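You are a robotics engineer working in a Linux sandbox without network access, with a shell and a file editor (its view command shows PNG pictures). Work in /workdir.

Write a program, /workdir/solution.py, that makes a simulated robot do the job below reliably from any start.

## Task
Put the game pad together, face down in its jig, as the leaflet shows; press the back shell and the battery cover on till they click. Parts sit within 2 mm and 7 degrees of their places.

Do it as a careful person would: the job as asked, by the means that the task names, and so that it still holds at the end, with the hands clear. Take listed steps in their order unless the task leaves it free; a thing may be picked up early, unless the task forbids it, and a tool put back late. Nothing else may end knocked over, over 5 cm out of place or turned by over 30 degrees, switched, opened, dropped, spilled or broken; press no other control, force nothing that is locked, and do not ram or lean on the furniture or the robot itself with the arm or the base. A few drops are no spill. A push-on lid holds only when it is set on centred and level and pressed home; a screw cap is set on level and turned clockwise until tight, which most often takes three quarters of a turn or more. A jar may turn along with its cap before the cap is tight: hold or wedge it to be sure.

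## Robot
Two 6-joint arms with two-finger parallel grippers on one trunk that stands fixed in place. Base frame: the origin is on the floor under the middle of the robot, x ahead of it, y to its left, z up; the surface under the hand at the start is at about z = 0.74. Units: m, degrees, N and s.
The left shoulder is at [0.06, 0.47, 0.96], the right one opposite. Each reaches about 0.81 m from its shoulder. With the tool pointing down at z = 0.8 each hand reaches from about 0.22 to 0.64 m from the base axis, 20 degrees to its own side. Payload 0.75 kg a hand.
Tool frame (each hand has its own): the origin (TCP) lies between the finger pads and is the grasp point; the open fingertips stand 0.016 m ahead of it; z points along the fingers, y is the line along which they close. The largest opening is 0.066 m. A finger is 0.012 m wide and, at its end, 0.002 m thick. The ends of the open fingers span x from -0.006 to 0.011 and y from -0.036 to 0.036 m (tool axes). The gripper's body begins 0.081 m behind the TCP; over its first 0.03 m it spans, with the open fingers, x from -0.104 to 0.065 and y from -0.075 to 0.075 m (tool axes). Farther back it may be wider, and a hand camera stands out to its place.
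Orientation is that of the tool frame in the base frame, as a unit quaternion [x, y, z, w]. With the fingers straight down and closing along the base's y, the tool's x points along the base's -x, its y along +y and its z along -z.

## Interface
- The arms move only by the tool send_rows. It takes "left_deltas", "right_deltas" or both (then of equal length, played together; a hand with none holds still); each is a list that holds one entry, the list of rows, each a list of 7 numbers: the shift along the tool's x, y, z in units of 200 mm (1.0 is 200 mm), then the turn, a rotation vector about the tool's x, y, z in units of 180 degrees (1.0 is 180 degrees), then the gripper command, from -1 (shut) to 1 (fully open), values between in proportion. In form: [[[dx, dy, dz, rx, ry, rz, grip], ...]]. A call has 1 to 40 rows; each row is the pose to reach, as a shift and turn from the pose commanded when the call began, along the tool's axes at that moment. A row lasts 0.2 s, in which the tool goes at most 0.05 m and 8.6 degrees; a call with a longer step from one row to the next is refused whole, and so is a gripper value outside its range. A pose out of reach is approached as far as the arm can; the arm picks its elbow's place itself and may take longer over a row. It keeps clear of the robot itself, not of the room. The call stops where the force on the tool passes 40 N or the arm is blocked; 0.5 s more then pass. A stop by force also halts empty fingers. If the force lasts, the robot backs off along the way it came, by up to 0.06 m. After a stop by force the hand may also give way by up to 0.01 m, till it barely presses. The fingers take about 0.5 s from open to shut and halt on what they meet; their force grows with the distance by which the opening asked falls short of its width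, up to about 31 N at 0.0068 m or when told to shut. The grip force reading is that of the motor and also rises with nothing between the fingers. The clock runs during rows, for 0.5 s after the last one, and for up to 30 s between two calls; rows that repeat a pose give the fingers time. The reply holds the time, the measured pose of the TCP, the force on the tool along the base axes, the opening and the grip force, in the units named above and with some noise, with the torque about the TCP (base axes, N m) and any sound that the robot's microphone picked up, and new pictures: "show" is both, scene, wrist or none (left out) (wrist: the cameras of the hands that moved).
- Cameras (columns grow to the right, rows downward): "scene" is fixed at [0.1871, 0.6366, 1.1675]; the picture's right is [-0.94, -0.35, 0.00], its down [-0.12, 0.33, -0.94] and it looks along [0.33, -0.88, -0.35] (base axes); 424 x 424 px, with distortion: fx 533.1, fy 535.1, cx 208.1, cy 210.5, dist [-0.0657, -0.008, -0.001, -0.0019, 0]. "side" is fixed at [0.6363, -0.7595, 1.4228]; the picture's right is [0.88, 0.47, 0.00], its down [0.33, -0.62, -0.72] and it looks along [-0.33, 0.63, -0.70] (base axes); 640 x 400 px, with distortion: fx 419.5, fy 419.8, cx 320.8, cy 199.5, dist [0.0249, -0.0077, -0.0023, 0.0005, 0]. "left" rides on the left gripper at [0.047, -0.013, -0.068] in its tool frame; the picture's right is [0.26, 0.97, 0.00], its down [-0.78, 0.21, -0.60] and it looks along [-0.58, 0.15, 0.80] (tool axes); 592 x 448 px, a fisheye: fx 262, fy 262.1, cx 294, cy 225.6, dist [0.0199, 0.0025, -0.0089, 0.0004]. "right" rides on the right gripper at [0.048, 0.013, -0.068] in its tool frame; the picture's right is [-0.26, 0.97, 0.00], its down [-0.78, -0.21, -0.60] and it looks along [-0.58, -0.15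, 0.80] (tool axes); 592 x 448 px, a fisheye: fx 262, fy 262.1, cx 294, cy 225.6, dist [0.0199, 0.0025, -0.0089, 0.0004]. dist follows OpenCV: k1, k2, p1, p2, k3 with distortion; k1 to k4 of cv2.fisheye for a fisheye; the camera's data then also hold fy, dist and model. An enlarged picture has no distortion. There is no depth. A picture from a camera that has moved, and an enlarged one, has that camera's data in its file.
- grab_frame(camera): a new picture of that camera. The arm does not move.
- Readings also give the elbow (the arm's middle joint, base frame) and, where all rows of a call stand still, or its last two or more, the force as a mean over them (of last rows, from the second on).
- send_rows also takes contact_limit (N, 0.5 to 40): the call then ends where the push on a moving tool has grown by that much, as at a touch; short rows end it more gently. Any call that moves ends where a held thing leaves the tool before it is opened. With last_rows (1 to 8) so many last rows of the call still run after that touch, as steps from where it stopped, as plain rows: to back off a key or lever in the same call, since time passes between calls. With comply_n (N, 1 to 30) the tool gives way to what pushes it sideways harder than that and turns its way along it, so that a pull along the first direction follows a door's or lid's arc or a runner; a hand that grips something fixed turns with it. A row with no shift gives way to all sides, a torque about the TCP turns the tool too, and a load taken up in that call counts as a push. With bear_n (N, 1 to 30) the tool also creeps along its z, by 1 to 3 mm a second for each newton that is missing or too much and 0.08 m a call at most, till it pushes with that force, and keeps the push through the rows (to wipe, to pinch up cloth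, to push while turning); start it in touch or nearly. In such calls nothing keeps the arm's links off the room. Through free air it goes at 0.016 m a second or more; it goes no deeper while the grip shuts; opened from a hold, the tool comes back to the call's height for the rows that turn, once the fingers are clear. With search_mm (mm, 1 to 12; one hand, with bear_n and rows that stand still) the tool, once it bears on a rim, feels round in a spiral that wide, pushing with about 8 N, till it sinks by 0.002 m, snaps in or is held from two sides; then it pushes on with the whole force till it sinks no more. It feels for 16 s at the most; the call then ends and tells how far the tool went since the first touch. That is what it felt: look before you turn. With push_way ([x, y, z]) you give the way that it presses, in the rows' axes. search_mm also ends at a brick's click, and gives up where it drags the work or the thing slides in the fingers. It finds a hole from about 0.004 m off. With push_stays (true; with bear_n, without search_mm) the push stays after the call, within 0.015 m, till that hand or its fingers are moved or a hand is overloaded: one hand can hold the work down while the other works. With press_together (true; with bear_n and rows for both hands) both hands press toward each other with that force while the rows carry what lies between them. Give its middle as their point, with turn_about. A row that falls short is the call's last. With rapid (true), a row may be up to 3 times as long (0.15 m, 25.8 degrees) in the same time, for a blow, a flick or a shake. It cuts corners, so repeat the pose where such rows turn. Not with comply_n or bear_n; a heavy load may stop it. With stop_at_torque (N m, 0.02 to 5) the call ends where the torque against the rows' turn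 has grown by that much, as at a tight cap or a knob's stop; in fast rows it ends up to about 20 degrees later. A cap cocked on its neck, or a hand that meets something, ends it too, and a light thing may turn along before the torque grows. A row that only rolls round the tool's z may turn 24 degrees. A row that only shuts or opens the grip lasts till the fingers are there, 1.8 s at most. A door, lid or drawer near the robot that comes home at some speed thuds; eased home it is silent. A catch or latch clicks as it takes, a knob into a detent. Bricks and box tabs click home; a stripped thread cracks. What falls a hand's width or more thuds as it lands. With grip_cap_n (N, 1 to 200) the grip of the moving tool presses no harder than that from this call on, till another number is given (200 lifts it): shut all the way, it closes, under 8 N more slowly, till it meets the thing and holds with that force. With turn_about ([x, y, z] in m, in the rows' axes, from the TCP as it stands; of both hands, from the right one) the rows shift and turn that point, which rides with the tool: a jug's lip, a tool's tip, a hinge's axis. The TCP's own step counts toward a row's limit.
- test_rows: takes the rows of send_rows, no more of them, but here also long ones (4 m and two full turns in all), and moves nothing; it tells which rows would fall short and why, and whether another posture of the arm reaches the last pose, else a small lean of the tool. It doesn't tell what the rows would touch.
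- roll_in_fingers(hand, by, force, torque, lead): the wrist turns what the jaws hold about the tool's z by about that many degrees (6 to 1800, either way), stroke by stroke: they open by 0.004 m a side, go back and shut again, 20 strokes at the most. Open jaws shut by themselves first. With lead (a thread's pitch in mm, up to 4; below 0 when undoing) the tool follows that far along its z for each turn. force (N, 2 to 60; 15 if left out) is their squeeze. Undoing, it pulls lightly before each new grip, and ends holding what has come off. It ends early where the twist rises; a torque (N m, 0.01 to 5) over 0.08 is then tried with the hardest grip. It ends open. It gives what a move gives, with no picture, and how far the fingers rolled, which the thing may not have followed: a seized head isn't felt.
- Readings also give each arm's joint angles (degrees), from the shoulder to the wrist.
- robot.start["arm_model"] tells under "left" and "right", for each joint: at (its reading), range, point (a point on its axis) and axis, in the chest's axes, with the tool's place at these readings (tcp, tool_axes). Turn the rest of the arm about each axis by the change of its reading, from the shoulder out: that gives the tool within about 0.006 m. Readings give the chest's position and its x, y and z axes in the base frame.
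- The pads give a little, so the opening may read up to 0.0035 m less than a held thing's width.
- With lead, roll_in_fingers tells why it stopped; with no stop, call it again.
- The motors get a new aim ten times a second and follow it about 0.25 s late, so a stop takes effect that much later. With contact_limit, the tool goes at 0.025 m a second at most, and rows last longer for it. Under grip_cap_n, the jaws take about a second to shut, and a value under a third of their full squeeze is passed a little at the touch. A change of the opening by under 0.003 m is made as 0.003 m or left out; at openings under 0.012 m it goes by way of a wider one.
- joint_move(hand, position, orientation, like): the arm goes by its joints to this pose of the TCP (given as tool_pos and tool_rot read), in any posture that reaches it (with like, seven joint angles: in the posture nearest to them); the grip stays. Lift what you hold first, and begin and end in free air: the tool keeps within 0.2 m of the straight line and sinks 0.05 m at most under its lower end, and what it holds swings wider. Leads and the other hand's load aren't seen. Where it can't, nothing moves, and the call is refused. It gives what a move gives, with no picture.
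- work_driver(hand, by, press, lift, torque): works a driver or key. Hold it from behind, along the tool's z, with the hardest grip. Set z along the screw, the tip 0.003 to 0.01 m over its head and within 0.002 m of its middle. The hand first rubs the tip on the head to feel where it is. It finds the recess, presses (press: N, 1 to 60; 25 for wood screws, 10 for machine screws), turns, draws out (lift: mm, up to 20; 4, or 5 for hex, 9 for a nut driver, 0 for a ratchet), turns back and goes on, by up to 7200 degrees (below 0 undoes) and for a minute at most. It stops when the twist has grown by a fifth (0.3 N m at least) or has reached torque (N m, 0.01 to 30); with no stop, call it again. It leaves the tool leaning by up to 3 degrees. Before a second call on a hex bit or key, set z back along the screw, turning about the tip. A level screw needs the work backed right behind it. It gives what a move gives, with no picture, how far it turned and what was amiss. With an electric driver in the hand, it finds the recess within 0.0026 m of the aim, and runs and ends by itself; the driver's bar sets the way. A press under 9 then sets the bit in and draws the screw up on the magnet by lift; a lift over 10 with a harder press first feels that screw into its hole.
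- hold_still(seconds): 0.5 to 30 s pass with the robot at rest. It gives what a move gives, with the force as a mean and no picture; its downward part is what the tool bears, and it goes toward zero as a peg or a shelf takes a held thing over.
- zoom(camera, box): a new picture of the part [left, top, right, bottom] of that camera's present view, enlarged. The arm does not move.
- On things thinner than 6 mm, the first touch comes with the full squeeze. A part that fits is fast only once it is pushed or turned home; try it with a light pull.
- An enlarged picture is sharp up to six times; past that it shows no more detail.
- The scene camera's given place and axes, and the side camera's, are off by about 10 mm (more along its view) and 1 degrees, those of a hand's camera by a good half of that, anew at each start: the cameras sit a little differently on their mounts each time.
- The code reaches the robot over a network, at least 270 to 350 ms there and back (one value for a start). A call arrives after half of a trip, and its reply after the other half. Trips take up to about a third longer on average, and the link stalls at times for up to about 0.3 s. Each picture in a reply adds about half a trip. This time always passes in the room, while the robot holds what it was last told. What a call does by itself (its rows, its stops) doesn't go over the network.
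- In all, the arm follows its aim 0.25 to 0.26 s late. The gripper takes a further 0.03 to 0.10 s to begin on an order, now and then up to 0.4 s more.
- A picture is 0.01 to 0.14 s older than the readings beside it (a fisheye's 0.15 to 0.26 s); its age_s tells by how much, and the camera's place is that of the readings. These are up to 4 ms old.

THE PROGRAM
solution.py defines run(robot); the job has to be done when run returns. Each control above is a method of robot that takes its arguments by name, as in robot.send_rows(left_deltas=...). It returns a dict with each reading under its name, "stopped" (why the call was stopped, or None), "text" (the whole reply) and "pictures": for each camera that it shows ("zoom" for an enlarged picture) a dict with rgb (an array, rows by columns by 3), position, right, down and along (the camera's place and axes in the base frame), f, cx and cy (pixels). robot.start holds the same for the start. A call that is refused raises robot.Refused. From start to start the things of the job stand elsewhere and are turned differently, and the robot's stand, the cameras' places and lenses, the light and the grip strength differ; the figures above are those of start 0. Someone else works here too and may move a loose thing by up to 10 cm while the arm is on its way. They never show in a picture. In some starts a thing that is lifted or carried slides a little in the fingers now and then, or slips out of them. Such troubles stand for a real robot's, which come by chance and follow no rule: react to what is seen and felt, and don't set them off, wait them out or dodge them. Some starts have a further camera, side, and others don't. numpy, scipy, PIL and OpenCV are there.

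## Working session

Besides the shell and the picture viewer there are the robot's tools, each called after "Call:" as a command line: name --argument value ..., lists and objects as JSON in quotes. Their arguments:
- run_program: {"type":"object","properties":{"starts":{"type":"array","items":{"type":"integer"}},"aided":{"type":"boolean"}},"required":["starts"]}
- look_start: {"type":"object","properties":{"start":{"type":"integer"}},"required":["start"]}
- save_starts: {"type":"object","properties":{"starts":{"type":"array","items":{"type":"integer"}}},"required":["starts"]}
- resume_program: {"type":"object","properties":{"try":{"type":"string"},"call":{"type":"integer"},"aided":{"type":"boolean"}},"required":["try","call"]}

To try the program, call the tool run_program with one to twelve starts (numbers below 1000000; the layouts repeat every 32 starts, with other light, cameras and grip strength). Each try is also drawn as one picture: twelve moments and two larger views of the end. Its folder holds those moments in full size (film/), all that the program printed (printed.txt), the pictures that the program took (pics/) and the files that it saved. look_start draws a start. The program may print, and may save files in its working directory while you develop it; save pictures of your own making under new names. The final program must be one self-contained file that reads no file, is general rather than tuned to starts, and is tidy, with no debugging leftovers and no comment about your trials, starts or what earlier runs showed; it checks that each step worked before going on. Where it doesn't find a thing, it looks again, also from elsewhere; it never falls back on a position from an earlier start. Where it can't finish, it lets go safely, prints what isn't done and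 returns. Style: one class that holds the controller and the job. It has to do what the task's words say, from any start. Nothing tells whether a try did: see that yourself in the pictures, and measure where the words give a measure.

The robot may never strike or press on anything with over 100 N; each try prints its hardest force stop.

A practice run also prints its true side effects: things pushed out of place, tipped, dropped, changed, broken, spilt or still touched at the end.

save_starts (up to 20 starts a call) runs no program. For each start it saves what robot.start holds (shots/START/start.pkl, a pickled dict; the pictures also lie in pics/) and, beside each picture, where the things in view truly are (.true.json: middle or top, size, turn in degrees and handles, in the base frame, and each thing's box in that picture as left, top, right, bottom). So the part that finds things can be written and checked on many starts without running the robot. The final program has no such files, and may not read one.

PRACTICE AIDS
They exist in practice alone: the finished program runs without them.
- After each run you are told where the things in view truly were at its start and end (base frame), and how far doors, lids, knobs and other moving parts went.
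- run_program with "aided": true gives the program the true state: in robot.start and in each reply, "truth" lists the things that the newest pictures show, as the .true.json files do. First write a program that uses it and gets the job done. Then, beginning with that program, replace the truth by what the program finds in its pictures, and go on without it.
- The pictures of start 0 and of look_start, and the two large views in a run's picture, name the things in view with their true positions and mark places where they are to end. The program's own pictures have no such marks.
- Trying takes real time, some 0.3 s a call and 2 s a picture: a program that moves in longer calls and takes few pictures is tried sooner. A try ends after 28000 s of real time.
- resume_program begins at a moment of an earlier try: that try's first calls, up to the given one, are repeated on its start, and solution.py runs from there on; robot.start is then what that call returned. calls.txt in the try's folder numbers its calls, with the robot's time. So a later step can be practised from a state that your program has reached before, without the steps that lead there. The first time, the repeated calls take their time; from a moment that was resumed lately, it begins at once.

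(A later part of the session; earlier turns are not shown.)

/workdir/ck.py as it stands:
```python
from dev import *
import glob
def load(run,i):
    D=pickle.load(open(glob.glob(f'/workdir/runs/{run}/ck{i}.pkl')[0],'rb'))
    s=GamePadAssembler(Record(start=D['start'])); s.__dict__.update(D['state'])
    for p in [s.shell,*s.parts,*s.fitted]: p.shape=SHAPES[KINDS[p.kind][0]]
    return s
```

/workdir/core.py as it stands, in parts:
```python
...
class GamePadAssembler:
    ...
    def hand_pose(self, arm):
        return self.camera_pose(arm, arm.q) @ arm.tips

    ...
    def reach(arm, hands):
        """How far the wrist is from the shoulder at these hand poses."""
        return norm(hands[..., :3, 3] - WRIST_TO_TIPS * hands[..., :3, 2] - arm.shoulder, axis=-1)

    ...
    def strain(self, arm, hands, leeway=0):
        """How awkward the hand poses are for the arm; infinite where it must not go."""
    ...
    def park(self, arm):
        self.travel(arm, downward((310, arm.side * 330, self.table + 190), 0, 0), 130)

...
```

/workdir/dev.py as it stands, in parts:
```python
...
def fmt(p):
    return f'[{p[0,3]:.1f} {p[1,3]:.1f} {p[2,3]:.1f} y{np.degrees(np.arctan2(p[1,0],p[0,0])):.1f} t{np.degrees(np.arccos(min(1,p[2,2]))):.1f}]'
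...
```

```bash
cd /workdir; sed -n 860,1230p core.py
```

```text
    # ------------------------------------------------------------------------ calibration

    def measure_fingers(self, arm):
        """Find the fingertips in the camera's frame, which also tells where the camera truly sits."""
        self.set_grip(arm, 30)
        shape = Record(size=(30, 30, 1), solids=self.fingers(arm.opening, length=45), marks=[], creases=[])
        ends = np.array([(x, y, z) for x in (-9, 9) for y in (-27, 27) for z in (6, -14)])
        results = []
        for x, y in [(400, 170), (340, 90), (420, 60), (330, 230)]:
            self.travel(arm, downward((x, arm.side * y, self.table + 110), -arm.side * 50, 0), 110)
            view = self.photograph(arm, apply(self.hand_pose(arm), ends))
            results += [self.fit(view, shape, 'dark', flat(z=depth) @ arm.tips, spread(9, 9, 9, 0.8, 0.8)) for depth in (0, 12, -12)]
            best = max(results, key=lambda result: result.support)
            if best.match > 0.95:
                break
        if best.match < FAIR_MATCH:
            raise RuntimeError(f'the {arm.name} camera does not get a clear view of its fingers')
        arm.mount, arm.tips = arm.mount @ arm.tips @ inv(best.pose), best.pose
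        self.set_grip(arm, FULL_OPENING)

    def viewpoints(self, arm):
        """Hand poses, varied in heading and tilt, from which the camera sees the front shell."""
        centre = apply(self.shell.pose, np.array([0, 0, 17]))
        azimuth = np.degrees(self.bearings(arm, self.shell.pose)[0])
        camera = inv(arm.tips)
        ray = camera[:3, :3] @ (0, -0.28, 0.96)
        poses = []
        for turn, tilts, nearest in [(0, (25, 35, 45), 170), (45, (10, 25, 40), 190), (25, (35, 45), 280),
                                     (-25, (40, 45), 200), (-45, (10, 25, 40), 190), (0, (0, 10, 20, 30), 200)]:
            options = [downward(centre, azimuth + turn, tilt) @ pose(-camera[:3, 3] - distance * ray)
                       for tilt in tilts for distance in range(nearest, nearest + 150, 25)]
            poses += [hand for hand in options if self.strain(arm, hand) < 8 and hand[0, 3] > 240][:1]
        return poses

    def solve_calibration(self):
        """Fit the errors of both arms, and the front shell's place, to all sightings of that shell."""
        doubts = np.tile(np.r_[np.radians([1, 1.2, 1.2, 2.5, 2, 3]), 1.5, 1.5, 1.5, np.radians([0.4] * 3)], 2)
        noise = np.repeat([0.5, np.radians(0.15)], 3)

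        def residuals(values):
            errors, shell = dict(zip(('left', 'right'), values[:24].reshape(2, 12))), flat(*values[24:])
            misses = [difference(shell, self.camera_pose(arm, q, errors[arm.name]) @ seen) / noise
                      for arm, q, seen in self.sightings]
            return np.r_[np.ravel(misses), values[:24] / doubts, (values[26] - TABLE_HEIGHT) / 3]

        shell = self.shell.pose
        start = np.r_[self.arms[0].errors, self.arms[1].errors, shell[:3, 3], np.degrees(np.arctan2(shell[1, 0], shell[0, 0]))]
        values = least_squares(residuals, start, x_scale=np.r_[doubts, 5, 5, 5, 1], loss='soft_l1', f_scale=2).x
        self.arms[0].errors, self.arms[1].errors = values[:24].reshape(2, 12)
        self.shell.pose, self.table = flat(*values[24:]), values[26]

    def calibrate(self, arm):
        """Learn the arm's errors by looking at the front shell from several sides."""
        count, shell = 0, self.shell
        near, far = spread(5, 5, 5, 1.5, 2), spread(20, 20, 25, 4, 5)
        for hand in self.viewpoints(arm) * 2:
            with suppress(Unreachable):
                self.travel(arm, hand, 90)
            guess = shell.pose if count else (self.front_shells([self.photograph(arm)]) + [shell])[0].pose
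            view = self.photograph(arm, apply(guess, self.corners(shell.shape, 15)))
            camera = self.camera_pose(arm, view.q)
            results = (self.fit(view, shell.shape, 'teal', inv(camera) @ guess @ flat(z=rise, yaw=turn), doubt,
                                self.finger_obstacles(view), (0, 180))
                       for doubt, rise, turn in [(near, 0, 0), (far, 0, 0), (far, 0, 180), (far, -15, 0), (far, 15, 180)])
            result = next((result for result in results if result.match > 0.8), None)
            if result:
                if not self.sightings:
                    shell.pose = camera @ result.pose
                self.sightings.append((arm, view.q, result.pose))
                self.solve_calibration()
                count += 1
                if count == 6:
                    break
        if count < 3:
            raise RuntimeError(f'the {arm.name} camera does not get a clear view of the front shell')

    def prepare(self):
        """Look over the table, calibrate both arms and find the parts."""
        views = []
        for arm in self.arms:
            self.take_aim(arm)
            self.park(arm)
        for shift in VIEW_SHIFTS:
            for arm in self.arms:
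                self.clear_way(arm)
                views += self.overviews(arm, shift)
                if shift is VIEW_SHIFTS[0]:
                    self.measure_fingers(arm)
            shells = self.front_shells(views)
            if shells:
                break
        else:
            raise RuntimeError('the front shell is not to be seen')
        self.shell = shells[0]
        for arm in self.arms:
            self.clear_way(arm)
            self.calibrate(arm)
        if not self.survey(views):
            for arm in self.arms:
                self.clear_way(arm)
                views += self.overviews(arm, VIEW_SHIFTS[1])
            self.survey(views)

    # ------------------------------------------------------------------------ planning

    @staticmethod
    def map_cells(points):
        return np.clip(np.rint(points[..., :2] - MAP_CORNER).astype(int), 0, np.subtract(MAP_SIZE, 1))

    def map_value(self, layer, points):
        cells = self.map_cells(points)
        return layer[cells[..., 0], cells[..., 1]]

    def footprint(self, points):
        """The map's cells under the convex body round some points."""
        hull = cv2.convexHull(self.map_cells(points)[:, ::-1].astype(np.int32))
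        return cv2.fillConvexPoly(np.zeros(MAP_SIZE, np.uint8), hull, 1) > 0

    def height_map(self, without, margin):
        """How high the jig and the parts but one stand above the table, widened by the margin."""
        heights = np.zeros(MAP_SIZE, np.float32)
        bodies = [apply(self.shell.pose, points) for points in JIG]
        others = [apply(part.pose, body.points) for part in self.fitted + self.parts if part is not without
                  for body in part.shape.solids]
        for index, points in enumerate(bodies + others):
            layer = self.footprint(points)
            top = points[:, 2].max() - self.table
            heights[layer] = top if index < len(bodies) else np.maximum(heights[layer], top)
        return cv2.dilate(heights, disc(margin))

    def ground_map(self, without):
        """How high a part would lie that has fallen there."""
        return np.maximum(self.height_map(without, 0), self.clutter)

    def needed_lift(self, heights, hands, closed, opened, load=()):
        """How much higher the hand and the points of its load would have to be to touch nothing, between two openings."""
        back, across = np.reshape(np.meshgrid([0, 3, 7, 12, 20, 35, 60], np.linspace(0, 1, 5)), (2, -1))
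        x = 5 + 0.194 * back - across * (10 + 0.536 * back)
        fingers = [(x, side * (opened / 2 + 1.5 + 0.46 * back), -back) for side in (1, -1)]
        fingers += [(x[back == 0], np.full(5, side * closed / 2), np.zeros(5)) for side in (1, -1)]
        body = [(x, y, z) for x in (-104, -50, 0, 65) for y in (-75, -35, 0, 35, 75) for z in (-97, -160, -240)]
        body += [(60, y, -80) for y in (-25, 0, 25)] + list(load)
        points = np.einsum('...ij,nj->...ni', hands[..., :3, :3], np.vstack([np.hstack(fingers).T, body])) + hands[..., None, :3, 3]
        return (self.map_value(heights, points) + self.table - points[..., 2]).max(-1)

    @staticmethod
    def grips(part, stretched):
        """The ways to hold a part: the hand's pose in the part's frame, and what speaks against each.

        A stretched arm may take it nearer its end and with the fingers leaning farther. It may also
        come to it askew, as the part swings square between the closing fingers.
        """
        force, levels, sides = GRIPS[KINDS[part.kind][0]]
        angular = stretched and part.shape.size[0] > 31
        grips = []
        for level, (heading, width, shift), skew in product(levels, sides, (0, -10, 10, -20, 20) if angular else (0,)):
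            shift -= angular * min((sum(part.shape.size[:2]) - width) / 4, 22 if shift else 14) * (1 - abs(skew) / 40)
            span = round(width / np.cos(np.radians(skew)) + 12 * abs(np.tan(np.radians(skew))))
            for tilt in range(0, 55 if stretched else 45, 5) if span < FULL_OPENING - 6 else ():
                ahead = -5 + 0.12 * tilt + 5 * np.cos(np.radians(tilt))
                hand = downward((ahead, 0, level + 5 * np.sin(np.radians(tilt))), 0, tilt)
                approach, hand = (flat(yaw=heading) @ flat(shift, yaw=turn) @ hand for turn in (skew, 0))
                cost = (((tilt - 10) / 15) ** 2 + (shift / 20) ** 2 + (skew / 4) ** 2
                        + 3 * levels.index(level) + 8 * (width < 12))
                grips.append(Record(approach=approach, span=span, hand=hand, width=width, level=level, force=force, cost=cost))
        return grips

    def crowding(self, part, hands, widths, gap, limit):
        """What speaks against hand poses for want of room; infinite if they need a lift over the limit."""
        widths = np.broadcast_to(widths, hands.shape[:-2])
        costs = np.zeros(widths.shape)
        maps = [self.height_map(part, margin) for margin in (1, 3, 6)] + [self.clutter]
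        for width in np.unique(widths):
            chosen = widths == width
            tight, near, wide, tall = (self.needed_lift(heights, hands[chosen], width, min(width + gap, FULL_OPENING)).clip(0)
                                       for heights in maps)
            costs[chosen] = np.where(tight > limit, np.inf, 0.5 * tight + 0.4 * near + 0.15 * wide + 0.3 * (tall - 2).clip(0))
        return costs

    def spare_places(self, part):
        """Poses on the bare table where the part can be laid down to be gripped anew."""
        free = ndimage.distance_transform_edt(self.mat & (self.height_map(part, 0) + self.clutter < 1))
        turns = [0] if part.shape is SHAPES['button'] else ALL_ROUND
        places = [flat(x, y, self.table, yaw) for x in range(270, 500, 20) for y in range(-280, 300, 20)
                  if self.map_value(free, np.array([x, y])) > part.shape.size[1] * 0.7 + 20 for yaw in turns]
        places = np.array(places).reshape(-1, 4, 4)
        rims = np.einsum('pij,nj->pni', places[:, :3, :3], outline(*part.shape.size[:2], 1, 0)) + places[:, None, :3, 3]
        return places[self.map_value(free, rims).min(1) > 12]

    def seats(self, task):
        return np.array([task.seat @ flat(yaw=turn) for turn in task.turns])

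    def plan(self, part, task):
        """The best arm and grip for the part, and a spare place to take it to if it cannot go straight to its seat."""
        if lean(part.pose) > TOPPLED:
            return self.plan_righting(part)
        return self.plan_upright(part, task, stretched=False) or self.plan_upright(part, task, stretched=True)

    def plan_upright(self, part, task, stretched):
        """A plan for a part that lies the right way up. A stretched arm only fetches it nearer."""
        grips = self.grips(part, stretched)
        approaches, spans, hands, widths, levels, costs = (np.array([getattr(grip, name) for grip in grips])
                                                           for name in ('approach', 'span', 'hand', 'width', 'level', 'cost'))
        raised = part.pose[2, 3] > self.table + 4
        picks = flat(z=0 if raised else self.table - part.pose[2, 3]) @ part.pose @ approaches
        puts = self.base_of(task).pose @ self.seats(task)[:, None] @ hands
        pick_costs = costs + self.crowding(part, picks, spans, PICK_GAP, 1.5) + 30 * (raised & (levels == 0))
        put_costs = self.crowding(part, puts, widths, RELEASE_GAP, task.entry - 2.5)
        picking = np.array([pick_costs + self.strain(arm, picks, LEEWAY * stretched) for arm in self.arms])
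        putting = np.array([(put_costs + self.strain(arm, puts)).min(0) for arm in self.arms])
        direct = np.where(stretched, np.inf, picking + putting)
        arm, grip = np.unravel_index(direct.argmin(), direct.shape)
        best = Record(cost=direct.min(), arm=self.arms[arm], grip=grips[grip], spare=None)
        if best.cost > RELAY_COST:
            places = self.spare_places(part)
            resting = np.array([self.strain(arm, places[:, None] @ hands) for arm in self.arms])
            first = resting + picking[:, None]
            second = resting + np.where(levels < 0, np.inf, costs + putting)[:, None]
            totals = first.min((0, 2), initial=np.inf) + second.min((0, 2), initial=np.inf) + RELAY_COST
            if totals.min(initial=np.inf) < best.cost:
                place = totals.argmin()
                arm, grip = np.unravel_index(first[:, place].argmin(), picking.shape)
                best = Record(cost=totals.min(), arm=self.arms[arm], grip=grips[grip], spare=places[place])
        return best if np.isfinite(best.cost) else None

    def toppled_grips(self, part):
        """The ways to hold a part that is not upright: hand poses, widths and what speaks against each."""
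        shape, heights = part.shape, self.height_map(part, 1)
        round_part = shape.size[0] == shape.size[1]
        axis = np.cross(part.pose[:3, 2], (0, 0, 1)) if round_part else part.pose[:3, 0]
        centre, grips = apply(part.pose, np.array([0, 0, 0.65 * shape.size[2]])), []
        for turn in range(0, 360, 30):
            heading = np.degrees(np.arctan2(axis[1], axis[0])) + turn
            hands = np.array([downward(centre, heading, tilt) @ flat(z=2) for tilt in RIGHTING_TILTS])
            width = round(np.ptp(surface(shape, part.pose) @ hands[0, :3, 1]))
            lifts = (self.needed_lift(heights, hands, width, width + PICK_GAP) + 1).clip(0)
            askew = turn % 90 > 0 and not (round_part and lean(part.pose) > 160)
            grips += [(flat(z=lift) @ hand, width, lift + 70 * askew)
                      for hand, lift in zip(hands, lifts) if lift < 7 and 0.7 * shape.size[0] < width < FULL_OPENING - PICK_GAP]
        return grips

    def plan_righting(self, part):
        """A plan to turn a toppled part upright and to lay it down so.

        The wrist swings farthest sideways. Where it cannot right the part at once, it lays it on
        its side with its top pointing that way, well away from the table's edge.
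        """
        grips = self.toppled_grips(part)
        if not grips:
            return None
        picks, widths, costs = map(np.array, zip(*grips))
        pick_costs = costs + self.crowding(part, picks, widths, PICK_GAP, 1.5)
        spots = np.unique(self.spare_places(part)[:, :3, 3], axis=0)[::4] + (0, 0, max(7, part.shape.size[1] / 2))
        puts = np.array([downward((0, 0, 0), heading, tilt) for heading in range(-150, 180, 30) for tilt in RIGHTING_TILTS])
        puts = np.concatenate([pose(spot) @ puts for spot in spots])
        put_costs = self.crowding(part, puts, widths.max(), RELEASE_GAP, 0) + norm((puts - part.pose)[:, :2, 3], axis=1) / 200
        tops = np.einsum('pij,kj->pki', puts[:, :3, :3], (inv(picks) @ part.pose)[:, :3, 2])
        leans, facing = np.degrees(np.arccos(tops[..., 2].clip(-1, 1))), np.arctan2(tops[..., 1], tops[..., 0])
        settled = np.select([leans < 15, leans < 115], [0, 80], 180)
        brink = 2 * ramp(self.map_value(ndimage.distance_transform_edt(self.mat), puts[:, :3, 3]), 100, 40)
        plans = []
        for arm in self.arms:
            cramped = (ramp(norm(puts[:, :2, 3] - arm.shoulder[:2], axis=1), 450, 600)
                       + ramp(puts[:, 0, 3] - TRUNK_FRONT, 90, 60) + brink)
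            awkward = 15 * (np.cos(facing - self.bearings(arm, puts)[0][:, None]) ** 2 + cramped[:, None])
            totals = ((settled + np.abs(leans - settled)) / 2 + awkward * (settled > 0)
                      + pick_costs + self.strain(arm, picks) + (put_costs + self.strain(arm, puts))[:, None])
            put, pick = np.unravel_index(totals.argmin(), totals.shape)
            hand, width, force = inv(part.pose) @ picks[pick], widths[pick], GRIPS[KINDS[part.kind][0]][0]
            grip = Record(approach=hand, span=width, hand=hand, width=width, level=None, force=force)
            place = puts[put] @ inv(hand)
            place[2, 3] += self.table - surface(part.shape, place)[:, 2].min()
            plans.append(Record(cost=totals.min(), arm=arm, grip=grip, spare=place))
        best = min(plans, key=lambda plan: plan.cost)
        return best if np.isfinite(best.cost) else None

    def best_seat(self, arm, part, task):
        """The turn of the seat that suits the part as it sits in the hand, or None if none does."""
        seats = self.seats(task)
        hands = self.base_of(task).pose @ seats @ inv(arm.held)
        costs = self.crowding(part, hands, arm.width, RELEASE_GAP, task.entry - 2) + self.strain(arm, hands, LEEWAY - 2)
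        return seats[costs.argmin()] if np.isfinite(costs.min()) else None

    def base_of(self, task):
        return next(part for part in [self.shell, *self.fitted] if part.kind == task.base)

    # ------------------------------------------------------------------------ close looks

    def cross_turn(self, view, placed, obstacles, doubt):
        """By how many degrees to turn the key so that the cross under its disc lies on sharp edges."""
        image = cv2.GaussianBlur(np.sqrt(view.rgb / view.rgb.mean() * 30000), (0, 0), 1.2).mean(2)
        turns, scores = np.arange(-45, 45), []
        for turn in turns:
            points, pixels, normals, _ = self.visible_edges(view, SHAPES['key'], placed @ flat(yaw=turn), obstacles)
            low = points[:, 2] < 7.5
            scores.append(0)
            if low.any():
                levels = self.sample(image, pixels[low, None] + np.c_[-4:5:2] * normals[low, None])
                sharpness = np.abs(levels @ (0, -1, 0, 1, 0)) - np.abs(levels @ (-1, 1, 0, -1, 1))
                scores[-1] = (np.sqrt(sharpness.clip(0, 9)) - 1).sum()
        return turns[np.argmax(scores - np.minimum(np.radians(turns) ** 2 / doubt / 2, 8))]

    def shows_dots(self, view, placed):
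        """Whether a rubber has its black dots up."""
        spots = np.array([np.c_[DIAMOND, np.full(4, 3.25)], outline(20, 20, 0, 2.5, corner_points=1)])
        dots, between = self.sample(self.tints(view.rgb)[..., 2], self.project(view, apply(placed, spots)))
        return between.max() - np.median(dots) > 0.6

    def surroundings(self, part, camera):
        """The bodies that may hide a part, with their poses in the camera's frame."""
        others = [other for other in [self.shell, *self.fitted, *self.parts]
                  if other is not part and norm(other.pose[:3, 3] - part.pose[:3, 3]) < 150]
        obstacles = [(other.shape.solids, inv(camera) @ other.pose, False) for other in others]
        if part is not self.shell:
            obstacles.append(([FLOOR], inv(camera) @ self.shell.pose, False))
        return obstacles

    def close_up(self, arm, part, margin):
        return self.photograph(arm, apply(part.pose, self.corners(part.shape, margin)))

    def sight(self, view, part, guess, doubt, turns=(0,)):
        """Fit a part to a picture. The guess and the result's pose are in the base frame."""
        camera = self.camera_pose(view.arm, view.q)
        obstacles = self.finger_obstacles(view) + self.surroundings(part, camera)
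        result = self.fit(view, part.shape, part.colour, inv(camera) @ guess, doubt, obstacles, turns)
        if part.kind == 'direction key' and doubt[5, 5] > np.radians(2.5) ** 2 and result.tone > 0.3:
            turned = result.pose @ flat(yaw=self.cross_turn(view, result.pose, obstacles, doubt[5, 5]))
            result = self.fit(view, part.shape, part.colour, turned, spread(0.5, 0.5, 0.5, 0.3, 0.5), obstacles)
        coloured = result.tone > (0.85 if part.colour == 'teal' else 0.4)
        likely = coloured and (part.kind != 'rubber' or self.shows_dots(view, result.pose))
        result.good, result.fair = (likely and result.match > least for least in (GOOD_MATCH, FAIR_MATCH))
        result.pose = camera @ result.pose
        return result

    def sight_base(self, view, task):
        """The pose of what a step's part goes onto, as this picture has it."""
        base = self.base_of(task)
        result = self.sight(view, base, base.pose, spread(0.7, 0.7, 0.7, 0.2, 0.25))
        return result.pose if result.match > 0.6 else base.pose

    def sight_held(self, arm, part, margin=5):
        """Look how the part sits in the hand. Returns the picture, or None if the part is not seen there."""
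        part.pose = self.hand_pose(arm) @ arm.held
        if not max(arm.width - 9, 6) < arm.opening < arm.width + 3:
            return None
        view = self.close_up(arm, part, margin)
        hand, best = self.hand_pose(arm), None
        spin = spread(0, 0, 0, 0, 5 * (part.kind == 'direction key'))    # a disc may roll between the fingers
        for shift, pivot in [(0, 0), (3, 0), (0, 15), (0, -15), (6, 0), (0, 30), (0, -30)]:
            held = step((0, 0, shift, 0, np.radians(pivot), 0)) @ arm.held
            result = self.sight(view, part, hand @ held, carry_spread(spread(1.5, 0.5, 1.5, 2, 2, pitch=4), held) + spin)
            if best is None or result.match > best.match + 0.08 and result.support > best.support + 8:
                best = result
            if best.match > 0.88:
                break
        if best.match > FAIR_MATCH:
            part.pose, arm.held = best.pose, inv(hand) @ best.pose
            return view

    # ------------------------------------------------------------------------ finding a part

    def easiest_hand(self, point, tilt, arms):
        """The arm and hand pose that reach a point most easily, with about that tilt."""
        options = [(arm, downward(point, heading, leaning), ((leaning - tilt) / 15) ** 2 + (arm is not self.busy))
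                   for arm in arms for heading in range(-90, 91, 15) for leaning in range(0, 45, 5)]
        return min(options, key=lambda option: self.strain(*option[:2]) + option[2])[:2]

    def resting_place(self, ground, shape, place):
        """The pose in which a shape would lie on the ground under a level place: on the lowest plane that clears it."""
        points = apply(place, np.mgrid[-0.5:0.5:15j, -0.5:0.5:9j, 0:1].reshape(3, -1).T * shape.size)
```

```bash
cd /workdir; sed -n 1230,1620p core.py
```

```text
        points = apply(place, np.mgrid[-0.5:0.5:15j, -0.5:0.5:9j, 0:1].reshape(3, -1).T * shape.size)
        offsets = np.c_[points[:, :2] - place[:2, 3], np.ones(len(points))]
        rise_x, rise_y, height = linprog((0, 0, 1), -offsets, -self.map_value(ground, points), bounds=(None, None)).x
        slope = rotation(np.arctan([rise_y, -rise_x, 0]).clip(-0.5, 0.5))
        return pose((*place[:2, 3], self.table + height), slope @ place[:3, :3])

    def on_shell(self, part, placed):
        """Whether a part at that pose would lie on a shell of its own colour, where it is hard to make out."""
        return part.colour == self.shell.colour and placed[2, 3] > self.table + 25

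    def search_pose(self, view, part):
        """Fit a part that may have fallen and may lie in any way near its supposed place."""
        shape, points, ground = part.shape, surface(part.shape, part.pose), self.ground_map(part)
        middle = flat(*(points.min(0) + points.max(0))[:2] / 2, 0, np.degrees(np.arctan2(*part.pose[1::-1, 0])))
        uneven = ground[self.footprint(apply(part.pose, self.corners(shape, 8)))].max() > 2
        doubt, results = spread(4, 4, 4, 10, 12) if uneven else spread(4, 4, 1, 1.5, 12), []
        ring = DIAMOND * (0.25 + shape.size[1] / 45)
        farther = [*ring @ [(1, 1), (-1, 1)], *2 * ring] if part.colour == self.shell.colour else []
        for shift in [(0, 0), *ring, *farther]:
            place = self.resting_place(ground, shape, middle @ flat(*shift))
            for posture in postures(shape)[:3 if part.kind in TOPPLING else 1]:
                on_side = 45 < lean(posture) < 135
                if not (on_side and self.on_shell(part, place)):
                    results += [self.sight(view, part, place @ flat(yaw=yaw) @ posture, carry_spread(doubt, posture))
                                for yaw in range(0, 360, 30 if on_side and shape.size[0] < 20 else 90)]
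            best = max(results, key=lambda result: (result.good, result.fair, result.support))
            if best.good or not uneven or max(result.tone for result in results) < 0.3:
                break
        return best

    def look_closely(self, arm, hand, part):
        """Fit a part to a picture that is taken from above that hand pose."""
        self.clear_way(arm)
        arm.grip = FULL_OPENING
        lift = self.needed_lift(self.ground_map(part), hand, FULL_OPENING, FULL_OPENING) + 15
        self.travel(arm, flat(z=max(lift, 35 + part.shape.size[0] / 4)) @ hand)
        view = self.close_up(arm, part, 12 + part.shape.size[1] / 3)
        turns = {'rubber': (0, 90), 'board': (0, 180)}.get(part.kind, (0,))
        result = self.sight(view, part, part.pose, spread(4, 4, 1, 0.4, 45 if part.kind == 'direction key' else 6), turns)
        if not result.good or result.match < 0.95:
            other = self.search_pose(view, part)
            if (other.good, other.fair, other.support) > (result.good, result.fair, 1.1 * result.support + 4):
                result = other
        return self.cover_side(view, part, result) if part.kind == 'cover' else result

    def cover_side(self, view, part, result):
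        """Tell which way up the cover lies: with its open side up, it shows many more edges."""
        if not result.fair or TOPPLED < lean(result.pose) < 180 - TOPPLED:
            return result
        flipped = self.sight(view, part, result.pose @ postures(part.shape)[-1], spread(1.5, 1.5, 1, 0.4, 2))
        closed, opened = sorted((result, flipped), key=lambda side: lean(side.pose))
        return opened if opened.good and opened.support > 1.28 * closed.support or not closed.fair else closed

    def examine(self, part, task, visits):
        """Go to a part that was seen from afar and find its exact pose. Returns whether it is there.

        A doubtful match calls for a look from another side. Each further look asks a little less,
        except where the part lies on a shell of its own colour.
        """
        plan = self.plan(part, task) if lean(part.pose) < TOPPLED and not visits else None
        arm, hand = (plan.arm, part.pose @ plan.grip.approach) if plan else self.easiest_hand(part.pose[:3, 3], 10, self.arms)
        for looks in (visits, visits + 1):
            if not np.isfinite(self.strain(arm, hand, LEEWAY)):
                break
            result = self.look_closely(arm, hand, part)
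            taken = any(other.colour == part.colour and norm((other.pose - result.pose)[:3, 3]) < 5
                        for other in [self.shell, *self.fitted])
            if taken or not result.fair or surface(part.shape, result.pose)[:, 2].min() < self.table - 4:
                break
            part.pose = result.pose
            allowance = 0 if self.on_shell(part, part.pose) else 0.04 * looks
            if result.match > max(GOOD_MATCH - allowance, FAIR_MATCH + 0.09 * (not part.plausible)):
                return True
            arm, hand = self.easiest_hand(part.pose[:3, 3], 30 if lean(hand) > 160 else 0, self.arms)
        return False

    def candidates(self, kind):
        """Where a part of that kind may lie, the likeliest first. It looks round ever more widely."""
        known = [part for part in self.parts if part.kind == kind]
        doubtful = [part for part in known[:1] if self.on_shell(part, part.pose)]
        yield from known[len(doubtful):1]
        yield from self.unknown_parts([self.look_down(self.busy)], [kind])[:2] + doubtful
        for shift in VIEW_SHIFTS:
            for arm in sorted(self.arms, key=lambda arm: arm is not self.busy):
                self.clear_way(arm)
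                yield from self.unknown_parts(self.overviews(arm, shift), [kind])[:3]
            yield from known[1:]
            known = []

    def locate(self, task):
        """Find a loose part for the step, and put it first among the known ones."""
        tried = []
        for part in self.candidates(task.kind):
            self.forget(part)
            visits = sum(norm(part.pose[:2, 3] - place) < 10 for place in tried)
            tried.append(part.pose[:2, 3])
            with suppress(Unreachable):
                if visits < 3 and self.examine(part, task, visits):
                    self.parts = [part] + [other for other in self.parts
                                           if not self.overlap(part, other) and not self.on_shell(other, other.pose)]
                    return part
        raise RuntimeError(f'no {task.kind} is to be found')

    def forget(self, part):
        self.parts = [other for other in self.parts if other is not part]

    def look_down(self, arm):
        """Rise from where the hand is and take a wide picture."""
        arm.grip = FULL_OPENING
        self.travel(arm, self.easiest_hand((*self.hand_pose(arm)[:2, 3], self.table + 130), 5, [arm])[1], 130)
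        return self.photograph(arm)

    # ------------------------------------------------------------------------ handling

    def clear_way(self, arm):
        self.busy = arm
        for other in self.arms:
            if other is not arm and other.side * self.hand_pose(other)[1, 3] < 300:
                self.park(other)

    def align(self, arm, goal, points, across, upright):
        """Nudge the hand until the points that ride with it are where the goal pose has them."""
        carried = apply(inv(goal), points)
        for attempt in range(8):
            errors = apply(self.hand_pose(arm), carried) - points
            slack = 1 + attempt / 7
            if abs(errors[:, 2].mean()) > upright * slack:
                self.creep(arm, goal, points.mean(0), [SHOULDER, *WRIST], touching=attempt > 2)
            elif norm(errors[:, :2], axis=1).max() > across * slack:
                self.creep(arm, goal, points.mean(0), WRIST)
            else:
                break

    def pick_up(self, part, plan):
        """Grip the part and lift it. Returns whether it is in the hand."""
        arm, grip = plan.arm, plan.grip
        self.clear_way(arm)
        arm.grip = min(grip.span + PICK_GAP, FULL_OPENING)
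        goal = part.pose @ grip.approach
        self.travel(arm, flat(z=surface(part.shape, part.pose)[:, 2].max() + 4 - lowest_tip(goal)) @ goal)
        result = self.sight(self.close_up(arm, part, 6), part, part.pose, spread(1.5, 1.5, 1, 0.4, 1.5 + 2 * (part.kind == 'direction key')))
        if not result.fair:
            return False
        part.pose = result.pose
        goal = part.pose @ grip.approach
        self.move(arm, goal, pace=4)
        self.align(arm, goal, goal[None, :3, 3], 1.0, 0.9)
        if grip.level == 0:
            self.creep(arm, flat(z=-1.5) @ goal, goal[:3, 3] - (0, 0, 1.5), [SHOULDER, *WRIST], touching=True)
        arm.held, arm.width = inv(self.hand_pose(arm)) @ goal @ inv(grip.hand), grip.width
        arm.held[1, 3] = inv(grip.hand)[1, 3]
        self.set_grip(arm, 0, grip_cap_n=grip.force)
        self.clicked = False
        self.move(arm, flat(z=15) @ self.hand_pose(arm), pace=6)
        return self.sight_held(arm, part) is not None

    def carry(self, arm, part, goal):
        """Take the held part to a hand pose, low over what lies between, so that it would not fall far."""
        here = self.hand_pose(arm)
        hands = np.array([here, *self.line(arm, here, goal, 22)])
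        ground = cv2.dilate(self.ground_map(part).clip(6).astype(np.float32), disc(20))
        grid = np.mgrid[-0.5:0.5:7j, -0.5:0.5:3j, 0:1:2j].reshape(3, -1).T * part.shape.size
        lifts = self.needed_lift(ground, hands, arm.width, arm.width, apply(arm.held, grid))
        heights = np.minimum(hands[:, 2, 3] + lifts + 12, self.table + CROSSING)
        hands[:, 2, 3] = ndimage.uniform_filter1d(ndimage.maximum_filter1d(heights, 3), 3)
        try:
            self.move(arm, *hands, goal)
        except Unreachable:
            self.travel(arm, goal)

    def release(self, arm):
        arm.grip = min(arm.width + RELEASE_GAP, FULL_OPENING)
        self.send(arm, [arm.aim] * 3)
        self.move(arm, flat(z=22) @ self.hand_pose(arm), pace=6)

    def laying_pose(self, arm, part, place):
        """The hand pose that lays the held part there, pivoted only as far as the arm and the table require."""
        pivots = np.arange(-40, 45, 10)
        hands = np.array([place @ inv(arm.held) @ step((0, 0, 0, 0, angle, 0)) for angle in np.radians(pivots)])
        hands[:, 2, 3] += [self.table - surface(part.shape, hand @ arm.held)[:, 2].min() for hand in hands]
        lifts = self.needed_lift(self.height_map(part, 0), hands, arm.width, arm.width).clip(0)
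        best = np.argmin(self.strain(arm, hands, LEEWAY).clip(0, 250) / 10 + lifts + np.abs(pivots) / 2)
        return flat(z=lifts[best]) @ hands[best]

    def lay_down(self, arm, part, place):
        """Lay the held part on the table, unless it is lost on the way."""
        self.carry(arm, part, flat(z=8) @ self.laying_pose(arm, part, place))
        if self.sight_held(arm, part) is None and arm.opening < 6:
            return
        self.move(arm, flat(z=-0.5) @ self.laying_pose(arm, part, place), pace=3, touching=True)
        part.pose = place
        self.release(arm)

    def put_back(self, arm, part):
        """Lay down what the hand still holds. If it has lost the part, suppose that to lie below it."""
        if arm.grip > 0:
            return
        self.send(arm, [arm.aim] * 4)
        if arm.opening > 6:
            places = self.spare_places(part)
            hands = places @ inv(arm.held)
            costs = (self.strain(arm, hands, LEEWAY - 2) + self.crowding(part, hands, arm.width, RELEASE_GAP, 20)
                     + norm(places[:, :3, 3] - part.pose[:3, 3], axis=1) / 100)
            self.lay_down(arm, part, places[costs.argmin()])
        if arm.grip == 0:
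            part.pose[2, 3] = self.table + np.median(self.ground_map(part)[self.footprint(surface(part.shape, part.pose))])

    def insert(self, arm, part, task):
        """Carry the held part to its seat and probe till it engages. Returns the seat if it has."""
        ends = np.array([(side * 0.4 * part.shape.size[0], 0, 0) for side in (1, -1)])
        seat, drift = None, np.zeros(2)
        for attempt in range(10):
            if seat is None:
                seat = self.best_seat(arm, part, task)
                if seat is None:
                    return None
                self.carry(arm, part, flat(z=task.entry + 7) @ self.base_of(task).pose @ seat @ inv(arm.held))
            view = self.sight_held(arm, part, 20)
            if view is None:
                return None
            target = self.sight_base(view, task) @ seat
            goal = target @ inv(arm.held)
            lift = max(0, self.needed_lift(self.height_map(part, 0), goal, arm.width, min(arm.width + RELEASE_GAP, FULL_OPENING)))
            if lift > task.entry - 2 or not np.isfinite(self.strain(arm, goal, LEEWAY)):
                seat = None
                continue
            mouth, probe = flat(z=task.entry + 2), flat(z=max(lift, task.entry - 3))
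            if norm(difference(self.hand_pose(arm), goal)[3:]) > np.radians(1.5):
                self.move(arm, flat(z=task.entry + 5) @ goal, pace=5)
            self.align(arm, mouth @ goal, apply(mouth @ target, ends), 0.55, 1.0)
            self.creep(arm, probe @ goal, (probe @ target)[:3, 3], [SHOULDER, *WRIST], True, min(2.5 * attempt, 4), drift)
            *aside, height = (self.hand_pose(arm) @ arm.held - target)[:3, 3]
            drift = np.clip(drift + np.multiply(aside, 0.7 if attempt else 1.3), -4, 4)
            if height < task.entry - 1.2:
                if height > lift + 1.5:
                    self.move(arm, flat(z=lift + 0.3) @ goal, pace=2, touching=True)
                self.sight_held(arm, part)
                if apply(inv(target) @ part.pose, ends)[:, 2].max() < task.entry - 1:
                    return seat
            self.move(arm, flat(z=task.entry + 6) @ goal, pace=5)

    def press(self, spot, force=None):
        """Press down on a spot with shut fingers: with that force, or else lightly. Returns the arm.

        The shoulder is the softest joint, so the force is upright when the aim swings round the shoulder.
        """
        arm, hand = self.easiest_hand(spot, 0, self.arms)
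        hand = hand @ flat(-3 * min(1, (180 - lean(hand)) / 10))
        hand = flat(z=spot[2] - lowest_tip(hand)) @ hand
        self.clear_way(arm)
        arm.grip = 0
        self.travel(arm, flat(z=8) @ hand)
        over = flat(z=2.5) @ hand
        self.align(arm, over, over[None, :3, 3], 1.2, 1.2)
        if force:
            outward = (spot - arm.shoulder) / norm(spot - arm.shoulder)
            way = outward * outward[2] - (0, 0, 1)
            self.send(arm, [arm.aim] * 16, bear_n=force, push_way=(way / norm(way) @ arm.aim[:3, :3]).tolist())
            self.take_aim(arm)
        else:
            self.creep(arm, flat(z=-3) @ hand, hand[:3, 3] - (0, 0, 3), [SHOULDER, *WRIST], touching=True)
        self.move(arm, flat(z=12) @ self.hand_pose(arm), pace=10, touching=True)
        arm.grip = FULL_OPENING
        self.move(arm, flat(z=25) @ hand)
        return arm

    def seating(self, arm, part, task, seat):
        """Look at a part that was let go. Returns its pose relative to the seat, or None if it is not there."""
        view = self.close_up(arm, part, 20)
        target = self.sight_base(view, task) @ seat
        result, other = (self.sight(view, part, guess, spread(0.7, 0.7, 0.8, 2, 1.5)) for guess in (target, part.pose))
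        if (other.good, other.support) > (result.good, result.support + 4):
            result = other
        offset = inv(target) @ result.pose
        if result.fair and norm(offset[:2, 3]) < 2.5:
            part.pose = result.pose
            return offset

    def settle(self, arm, part, task, seat):
        """Check that the part that was let go lies in its seat, and press it home. Returns whether it is in."""
        spots = np.array(PRESS_SPOTS[KINDS[part.kind][0]], float)
        for attempt in range(6):
            offset = self.seating(arm, part, task, seat)
            if offset is None or not task.clicks and norm(offset[:2, 3]) > 1.5 and lean(offset) > 6 and attempt:
                return False
            rises = (apply(offset, spots) - spots)[:, 2]
            latched = self.clicked or not task.clicks
            if latched and rises.max() < 1.3 + 0.3 * attempt and lean(offset) < 5 + 0.7 * attempt:
                return True
            spot = spots[0 if not latched and rises.max() < rises[0] + 1 else rises.argmax()]
            arm = self.press(apply(part.pose, spot), None if latched else min(22 + 3 * attempt, 30))
        return False

    def bring(self, part, task):
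        """Take the part one stage toward its seat. Returns the seat if the part was let go in it."""
        plan = self.plan(part, task)
        if plan is None:
            self.forget(part)
            return None
        with suppress(Unreachable, self.robot.Refused):
            if self.pick_up(part, plan):
                if plan.spare is not None:
                    self.lay_down(plan.arm, part, plan.spare)
                elif (seat := self.insert(plan.arm, part, task)) is not None:
                    self.release(plan.arm)
                    return seat
        self.put_back(plan.arm, part)

    def taken_seat(self, part, task):
        """The seat in which the part lies already, or None."""
        for seat in self.seats(task):
            offset = difference(self.base_of(task).pose @ seat, part.pose)
            if norm(offset[:2]) < 2 and offset[2] < task.entry - 1 and norm(offset[3:]) < np.radians(9):
                return seat

    def install(self, task):
        """Do one step of the leaflet."""
        seat = None
        for _ in range(12):
            with suppress(Unreachable, self.robot.Refused):
                part = self.locate(task)
                seat = self.taken_seat(part, task) if seat is None else None
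                if seat is None:
                    seat = self.bring(part, task)
                if seat is not None and self.settle(self.busy, part, task, seat):
                    self.forget(part)
                    part.pose = self.base_of(task).pose @ seat
                    self.fitted.append(part)
                    return
        raise RuntimeError(f'the {task.kind} cannot be brought into its place')

    def withdraw(self, arm):
        """Let go of what the hand still holds, close above the ground, and take the hand clear."""
        with suppress(Unreachable, self.robot.Refused):
            if arm.grip == 0 and arm.opening > 6:
                hand = self.hand_pose(arm)
                lift = self.needed_lift(self.ground_map(None), hand, arm.width, arm.width)
                self.move(arm, flat(z=min(0, lift + 10)) @ hand, pace=6, touching=True)
                self.release(arm)
        with suppress(Unreachable, self.robot.Refused):
            arm.grip = FULL_OPENING
            self.park(arm)

    def assemble(self):
        """Do the whole job, or as much of it as can be done."""
        try:
            self.prepare()
            for task in STEPS:
                self.install(task)
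            print('The game pad is assembled.')
        except (RuntimeError, self.robot.Refused) as trouble:
            print(f'Stopped, as {trouble}. Not fitted:', ', '.join(task.kind for task in STEPS[len(self.fitted):]))
        for arm in self.arms:
            self.withdraw(arm)


def run(robot):
    GamePadAssembler(robot).assemble()
```

```bash
cd /workdir; ls runs/055_start257; sed -n '/===== 3 /,$p' runs/055_start257/log.txt | cut -c1-220 | tail -30; cat dev.py | head -120
```

```text
calls.txt
ck0.pkl
ck1.pkl
ck2.pkl
ck3.pkl
dump.pkl
f
film
film.png
log.txt
pics
printed.txt
solution.py
 356.7 ===== 3 orange button call 138
 356.7 PLAN orange button [678.0 -299.0 741.0 y0.0 t0.0] right c5.5 w13 l6.4 tilt30 off [3. 1.] 
import sys,pickle,time,os
sys.path.insert(0,'/workdir')
from core import *
import core
np.set_printoptions(linewidth=200,suppress=True,precision=2)
def overlay(s,view,shape,placed,obstacles,txt=''):
    im=(255*(view.rgb/255.)**.75).astype(np.uint8).copy()
    P,uv,n,ty=s.visible_edges(view,shape,placed,obstacles)
    for u in uv: cv2.circle(im,tuple((u*16).astype(int).tolist()),12,(255,0,0),-1,cv2.LINE_AA,4)
    cv2.putText(im,txt,(4,585),0,.55,(255,0,255),2)
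    return im
class Dev(GamePadAssembler):
    def __init__(s,robot):
        s.out=open('log.txt','w'); s.nfit=0; s.fits=[]; s.t=0; os.makedirs('f',exist_ok=True); s.views=[]; s.npic=0
        super().__init__(robot)
    def log(s,*a): print(f'{s.t:6.1f}',*a,file=s.out,flush=True)
    def read(s,arm,reply): s.t=reply['time_s']; s.reply=reply; s.short=reply['text'] if 'out of reach' in reply.get('text','') else getattr(s,'short',''); super().read(arm,reply)
    def photograph(s,arm,points=None):
        v=super().photograph(arm,points); v.n=s.npic; s.npic+=1
        s.views.append(Record(arm=arm.name,q=v.q,opening=v.opening,lens=v.lens,n=v.n)); return v
    def send(s,arm,aims,**o):
        try: r=super().send(arm,aims,**o)
        except Unreachable: s.log('TEXT short',[l for l in s.short.split('\n') if 'out of reach' in l]); raise
        if r['stopped']: s.log('STOP',r['stopped'])
        if 'bear_n' in o: s.log('BEAR',o['bear_n'],r[arm.name+'_ft_force'],r.get(arm.name+'_mean force'),s.hand_pose(arm)[:3,3],'aim',arm.aim[:3,3]-s.forward(arm,arm.q)[0][:3,3])
        snd=[l for l in r['text'].split('\n') if not l.startswith(('left','right','chest','time_s','stops so far')) and l.strip()]
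        if snd: s.log('TEXT',snd)
        return r
    def move(s,arm,*w,**k):
        r=super().move(arm,*w,**k); h=s.hand_pose(arm); d=difference(w[-1],h)
        s.log('  mv',arm.name[0],w[-1][:3,3].round(0),'err',h[:3,3]-w[-1][:3,3],np.degrees(d[3:]),'F',r[arm.name+'_ft_force'],'rch',int(s.reach(arm,h)))
        return r
    def fit(s,view,shape,colour,guess,cov,obstacles=(),turns=(0,)):
        r=super().fit(view,shape,colour,guess,cov,obstacles,turns); d=difference(guess,r.pose)
        name=([k for k,v in SHAPES.items() if v is shape]+['fingers'])[0]
        s.log(f'fit{s.nfit} v{view.n}',name,f'm{r.match:.2f} t{r.tone:.2f}','d',d[:3],np.degrees(d[3:]))
        cv2.imwrite(f'f/{s.nfit:03d}.jpg',overlay(s,view,shape,r.pose,obstacles,f'{s.nfit} {name} m{r.match:.2f} t{r.tone:.2f}')[...,::-1])
        s.fits.append(Record(n=view.n,name=name,colour=colour,guess=guess,cov=cov,obstacles=obstacles,turns=turns,r=r,camera=s.camera_pose(view.arm,view.q))); s.nfit+=1
        return r
    def solve_calibration(s):
        super().solve_calibration()
        res=np.array([difference(s.shell.pose,s.camera_pose(a,q)@x) for a,q,x in s.sightings]); res[:,3:]*=57.3
        s.log('cal',s.shell.pose[:3,3],'rms',np.sqrt((res**2).mean(0)))
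    def dump(s):
        st={k:v for k,v in s.robot.start.items()}
        pickle.dump(dict(start=st,arms=s.arms,views=s.views,fits=s.fits,shell=s.shell,parts=s.parts,table=s.table,clutter=s.clutter,mat=s.mat,extra=getattr(s,'extra',None)),open('dump.pkl','wb'))
def restore(run):
    import glob
    D=pickle.load(open(glob.glob(f'/workdir/runs/{run}*/dump.pkl')[0],'rb'))
    s=GamePadAssembler(Record(start=D['start'])); s.arms=D['arms']; s.shell=D['shell']; s.parts=D['parts']; s.table=D['table']; s.clutter=D['clutter']; s.mat=D.get('mat')
    for v in D['views']: v.arm=s.arms[v.arm=='right']; v.rgb=v.lens['rgb'].astype(np.float32)
    return s,Record(**D)
def fmt(p):
    return f'[{p[0,3]:.1f} {p[1,3]:.1f} {p[2,3]:.1f} y{np.degrees(np.arctan2(p[1,0],p[0,0])):.1f} t{np.degrees(np.arccos(min(1,p[2,2]))):.1f}]'
def _plan(s,part,task):
    t=time.time(); p=GamePadAssembler.plan(s,part,task)
    if p is None: s.log('PLAN none',part.kind,fmt(part.pose)); return p
    h=p.grip.hand
    s.log('PLAN',part.kind,fmt(part.pose),p.arm.name,f'c{p.cost:.1f} w{p.grip.width} l{p.grip.level} tilt{180-lean(h):.0f} off',h[:2,3].round(0),'spare '+fmt(p.spare) if p.spare is not None else ''); return p
Dev.plan=_plan
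def _wrap(name,show):
    def f(s,*a,**k):
        r=getattr(GamePadAssembler,name)(s,*a,**k); s.log(name.upper(),*show(s,r,*a)); return r
    setattr(Dev,name,f)
DEG=np.array([1,1,1,57.3,57.3,57.3])
def _held(s,arm,part,margin=5):
    h0=arm.held; r=GamePadAssembler.sight_held(s,arm,part,margin)
    s.log('HELD',r is not None,round(arm.opening,1),'chg',difference(np.eye(4),arm.held@inv(h0))*DEG,fmt(inv(s.shell.pose)@part.pose)); return r
Dev.sight_held=_held
def _creep(s,arm,goal,point,joints,touching=False,stir=0,drift=(0,0)):
    r=GamePadAssembler.creep(s,arm,goal,point,joints,touching,stir,drift); h=s.hand_pose(arm)
    s.log('PROBE' if touching else '  cr',len(joints),apply(h@inv(goal),point)-point,np.degrees(difference(goal,h)[3:]),f'stir{stir} {np.array(drift)}' if stir else ''); return r
Dev.creep=_creep
_wrap('seating',lambda s,r,*a:(False,) if r is None else (True,difference(np.eye(4),r)*DEG))
_wrap('set_grip',lambda s,r,arm,o:(o,'->',arm.opening,s.reply[arm.name+'_grip_force']))
_wrap('insert',lambda s,r,*a:(r is not None,))
_wrap('best_seat',lambda s,r,*a:(None if r is None else fmt(r),))
_wrap('pick_up',lambda s,r,*a:(r,))
_wrap('examine',lambda s,r,p,*t:(r,fmt(p.pose)))
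_wrap('search_pose',lambda s,r,*a:(r.good,fmt(r.pose),round(r.match,2),round(r.support)))
_wrap('unknown_parts',lambda s,r,*a:[p.kind[:8]+str(p.pose[:3,3].round().astype(int))+f'{p.doubt:.1f}' for p in r if p.doubt<3 or len(a[1])==1])
_wrap('lay_down',lambda s,r,*a:())
_wrap('press',lambda s,r,*a:(r.name,a[1]))
class Calls:
    def __init__(s,robot,n=0): s.r=robot; s.n=n; s.start=robot.start; s.Refused=robot.Refused
    def __getattr__(s,k):
        f=getattr(s.r,k)
        def g(**a): s.n+=1; return f(**a)
        return g
STATE=['arms','table','shell','parts','fitted','sightings','clutter','mat','busy']
def checkpoint(s,i):
    pickle.dump(dict(start=s.robot.start,n=s.robot.n,state={k:getattr(s,k) for k in STATE}),open(f'ck{i}.pkl','wb'))
    s.log('=====',i,STEPS[i].kind if i<len(STEPS) else 'end','call',s.robot.n)
def resumed(robot,run,i):
    import glob
    D=pickle.load(open(glob.glob(f'/workdir/runs/{run}*/ck{i}.pkl')[0],'rb'))
    r=Calls(robot,D['n']); r.start=D['start']; s=Dev(r); s.__dict__.update(D['state']); s.t=robot.start['time_s']
    for p in [s.shell,*s.parts,*s.fitted]: p.shape=SHAPES[KINDS[p.kind][0]]
    return s
def full(robot,run=None,first=0,last=12):
    s=resumed(robot,run,first) if run else Dev(Calls(robot))
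    try:
        if not run:
            s.prepare()
            if LEAF: leaflet(s)
        for i in range(first,last):
            checkpoint(s,i); s.install(STEPS[i])
        checkpoint(s,last)
        print('done',s.t)
    except RuntimeError as e: print('FAILED',e,s.t)
    else:
        for a in s.arms: s.withdraw(a)
    finally: s.dump()

LEAF=False
def leaflet(s):
    arm=s.arms[1]; c=s.shell.pose[:3,3]
    s.travel(arm,downward(c+(30,-20,190),0,45),130)
    P=c+np.array([(x,y,z) for y in (-220,180) for x,z in ((185,0),(300,230))])
    v=s.photograph(arm,P); cv2.imwrite('leaf.jpg',v.lens['rgb'][...,::-1])
```

```bash
cd /workdir; sed -n '/===== 2 /,/===== 3 /p' runs/055_start257/log.txt | grep -v " fit" | cut -c1-200 | tail -22; cat > t53.py <<'E'
from ck import *
import traceback
s=load('055_start257',3)
for a in s.arms: print(a.name,np.degrees(a.q),fmt(s.hand_pose(a)),s.reach(a,s.hand_pose(a)),s.strain(a,s.hand_pose(a)),np.degrees(a.limits).T)
print(s.busy.name)
def follow(arm,path,touching):
    print('follow',arm.name,len(path)); arm.q=path[-1]; return dict(stopped=None)
s.follow=follow
try: s.park(s.busy)
except Unreachable: traceback.print_exc()
E
python t53.py 2>&1 | tail -40
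```

```text
 302.6 PROBE 4 [ 0.22 -0.02  1.86] [ 0.03 -0.17  0.08] stir2.5 [ 1.13 -0.34]
 304.7   mv r [ 573. -131.  771.] err [-0.15 -0.46 -0.16] [ 0.07  0.07 -0.01] F [1.6, 1.1, -1.8] rch 526
 304.7 HELD True 11.9 chg [-3.15 -0.09  1.59  1.69 -5.68 -1.15] [29.5 4.2 21.8 y90.3 t6.0]
 307.9   mv r [ 570. -132.  771.] err [-0.11 -0.62  0.84] [ 0.15  0.09 -0.23] F [-5.4, -5.2, -2.1] rch 539
 310.0   cr 4 [-0.79 -0.17 -0.23] [ 0.02  0.27 -0.1 ] 
 311.6   cr 3 [0.63 0.36 0.62] [ 0.04 -0.13 -0.09] 
 313.2   cr 3 [0.58 0.44 0.71] [ 0.01 -0.13 -0.07] 
 321.9 PROBE 4 [-1.42 -0.57 -2.5 ] [0.14 0.52 0.01] stir4 [ 1.28 -0.35]
 321.9 HELD True 11.9 chg [  0.24  -0.09  -1.16   1.69 -40.87  -1.05] [29.8 3.6 13.9 y84.2 t40.4]
 325.6   mv r [ 570. -132.  772.] err [-1.97 -0.6  -2.03] [ 0.04  0.48 -0.05] F [-5.9, -3.1, -2.0] rch 539
 325.6 HELD True 11.9 chg [ 0.06 -0.04 -0.07  0.06 -0.11  0.69] [30.0 3.0 23.4 y83.4 t40.5]
 325.6 BEST_SEAT [30.0 0.0 7.4 y-30.0 t0.0]
 338.4   mv r [ 570. -132.  771.] err [-0.03 -0.09  0.38] [ 0.06 -0.05  0.02] F [2.9, 2.0, -0.7] rch 543
 338.4 HELD True 11.9 chg [ 0.07 -0.01 -0.49  0.2  -0.44 -0.13] [30.2 -0.1 23.9 y-29.8 t0.5]
 341.5   cr 4 [ 0.72 -0.53  0.46] [ 0.05 -0.27  0.12] 
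 343.2   cr 3 [ 0.67 -0.03  0.72] [ 0.1  -0.14  0.23] 
 351.8 PROBE 4 [ 0.18  0.07 -1.13] [ 0.34 -0.14  0.06] stir4 [ 0.29 -0.75]
 351.8 HELD True 11.9 chg [-0.61 -0.17  1.18 -0.15 -0.5   0.41] [29.7 0.2 10.7 y-30.5 t0.8]
 351.8 INSERT True
 356.7   mv r [ 571. -131.  782.] err [ 0.1  -0.37 -0.4 ] [-0.04 -0.04 -0.16] F [0.7, 0.9, -1.6] rch 544
 356.7 SEATING True [-0.11 -0.32  0.1   0.47 -0.38  0.11]
 356.7 ===== 3 orange button call 138
left [ 28.98  -9.09 122.52  -0.81  64.68  29.08] [310.2 330.8 931.0 y-179.7 t179.8] 341.1937084002154 0.1348682335553547 [[-175.   -104.      2.   -114.59    6.   -175.  ]
 [ 175.     70.    178.    114.59  126.    175.  ]]
right [ 30.42  50.69  63.83  13.51  46.4  121.29] [570.9 -131.8 782.0 y77.3 t158.2] 544.7531825267847 inf [[-175.   -104.      2.   -114.59    6.   -175.  ]
 [ 175.     70.    178.    114.59  126.    175.  ]]
right
follow right 29
```

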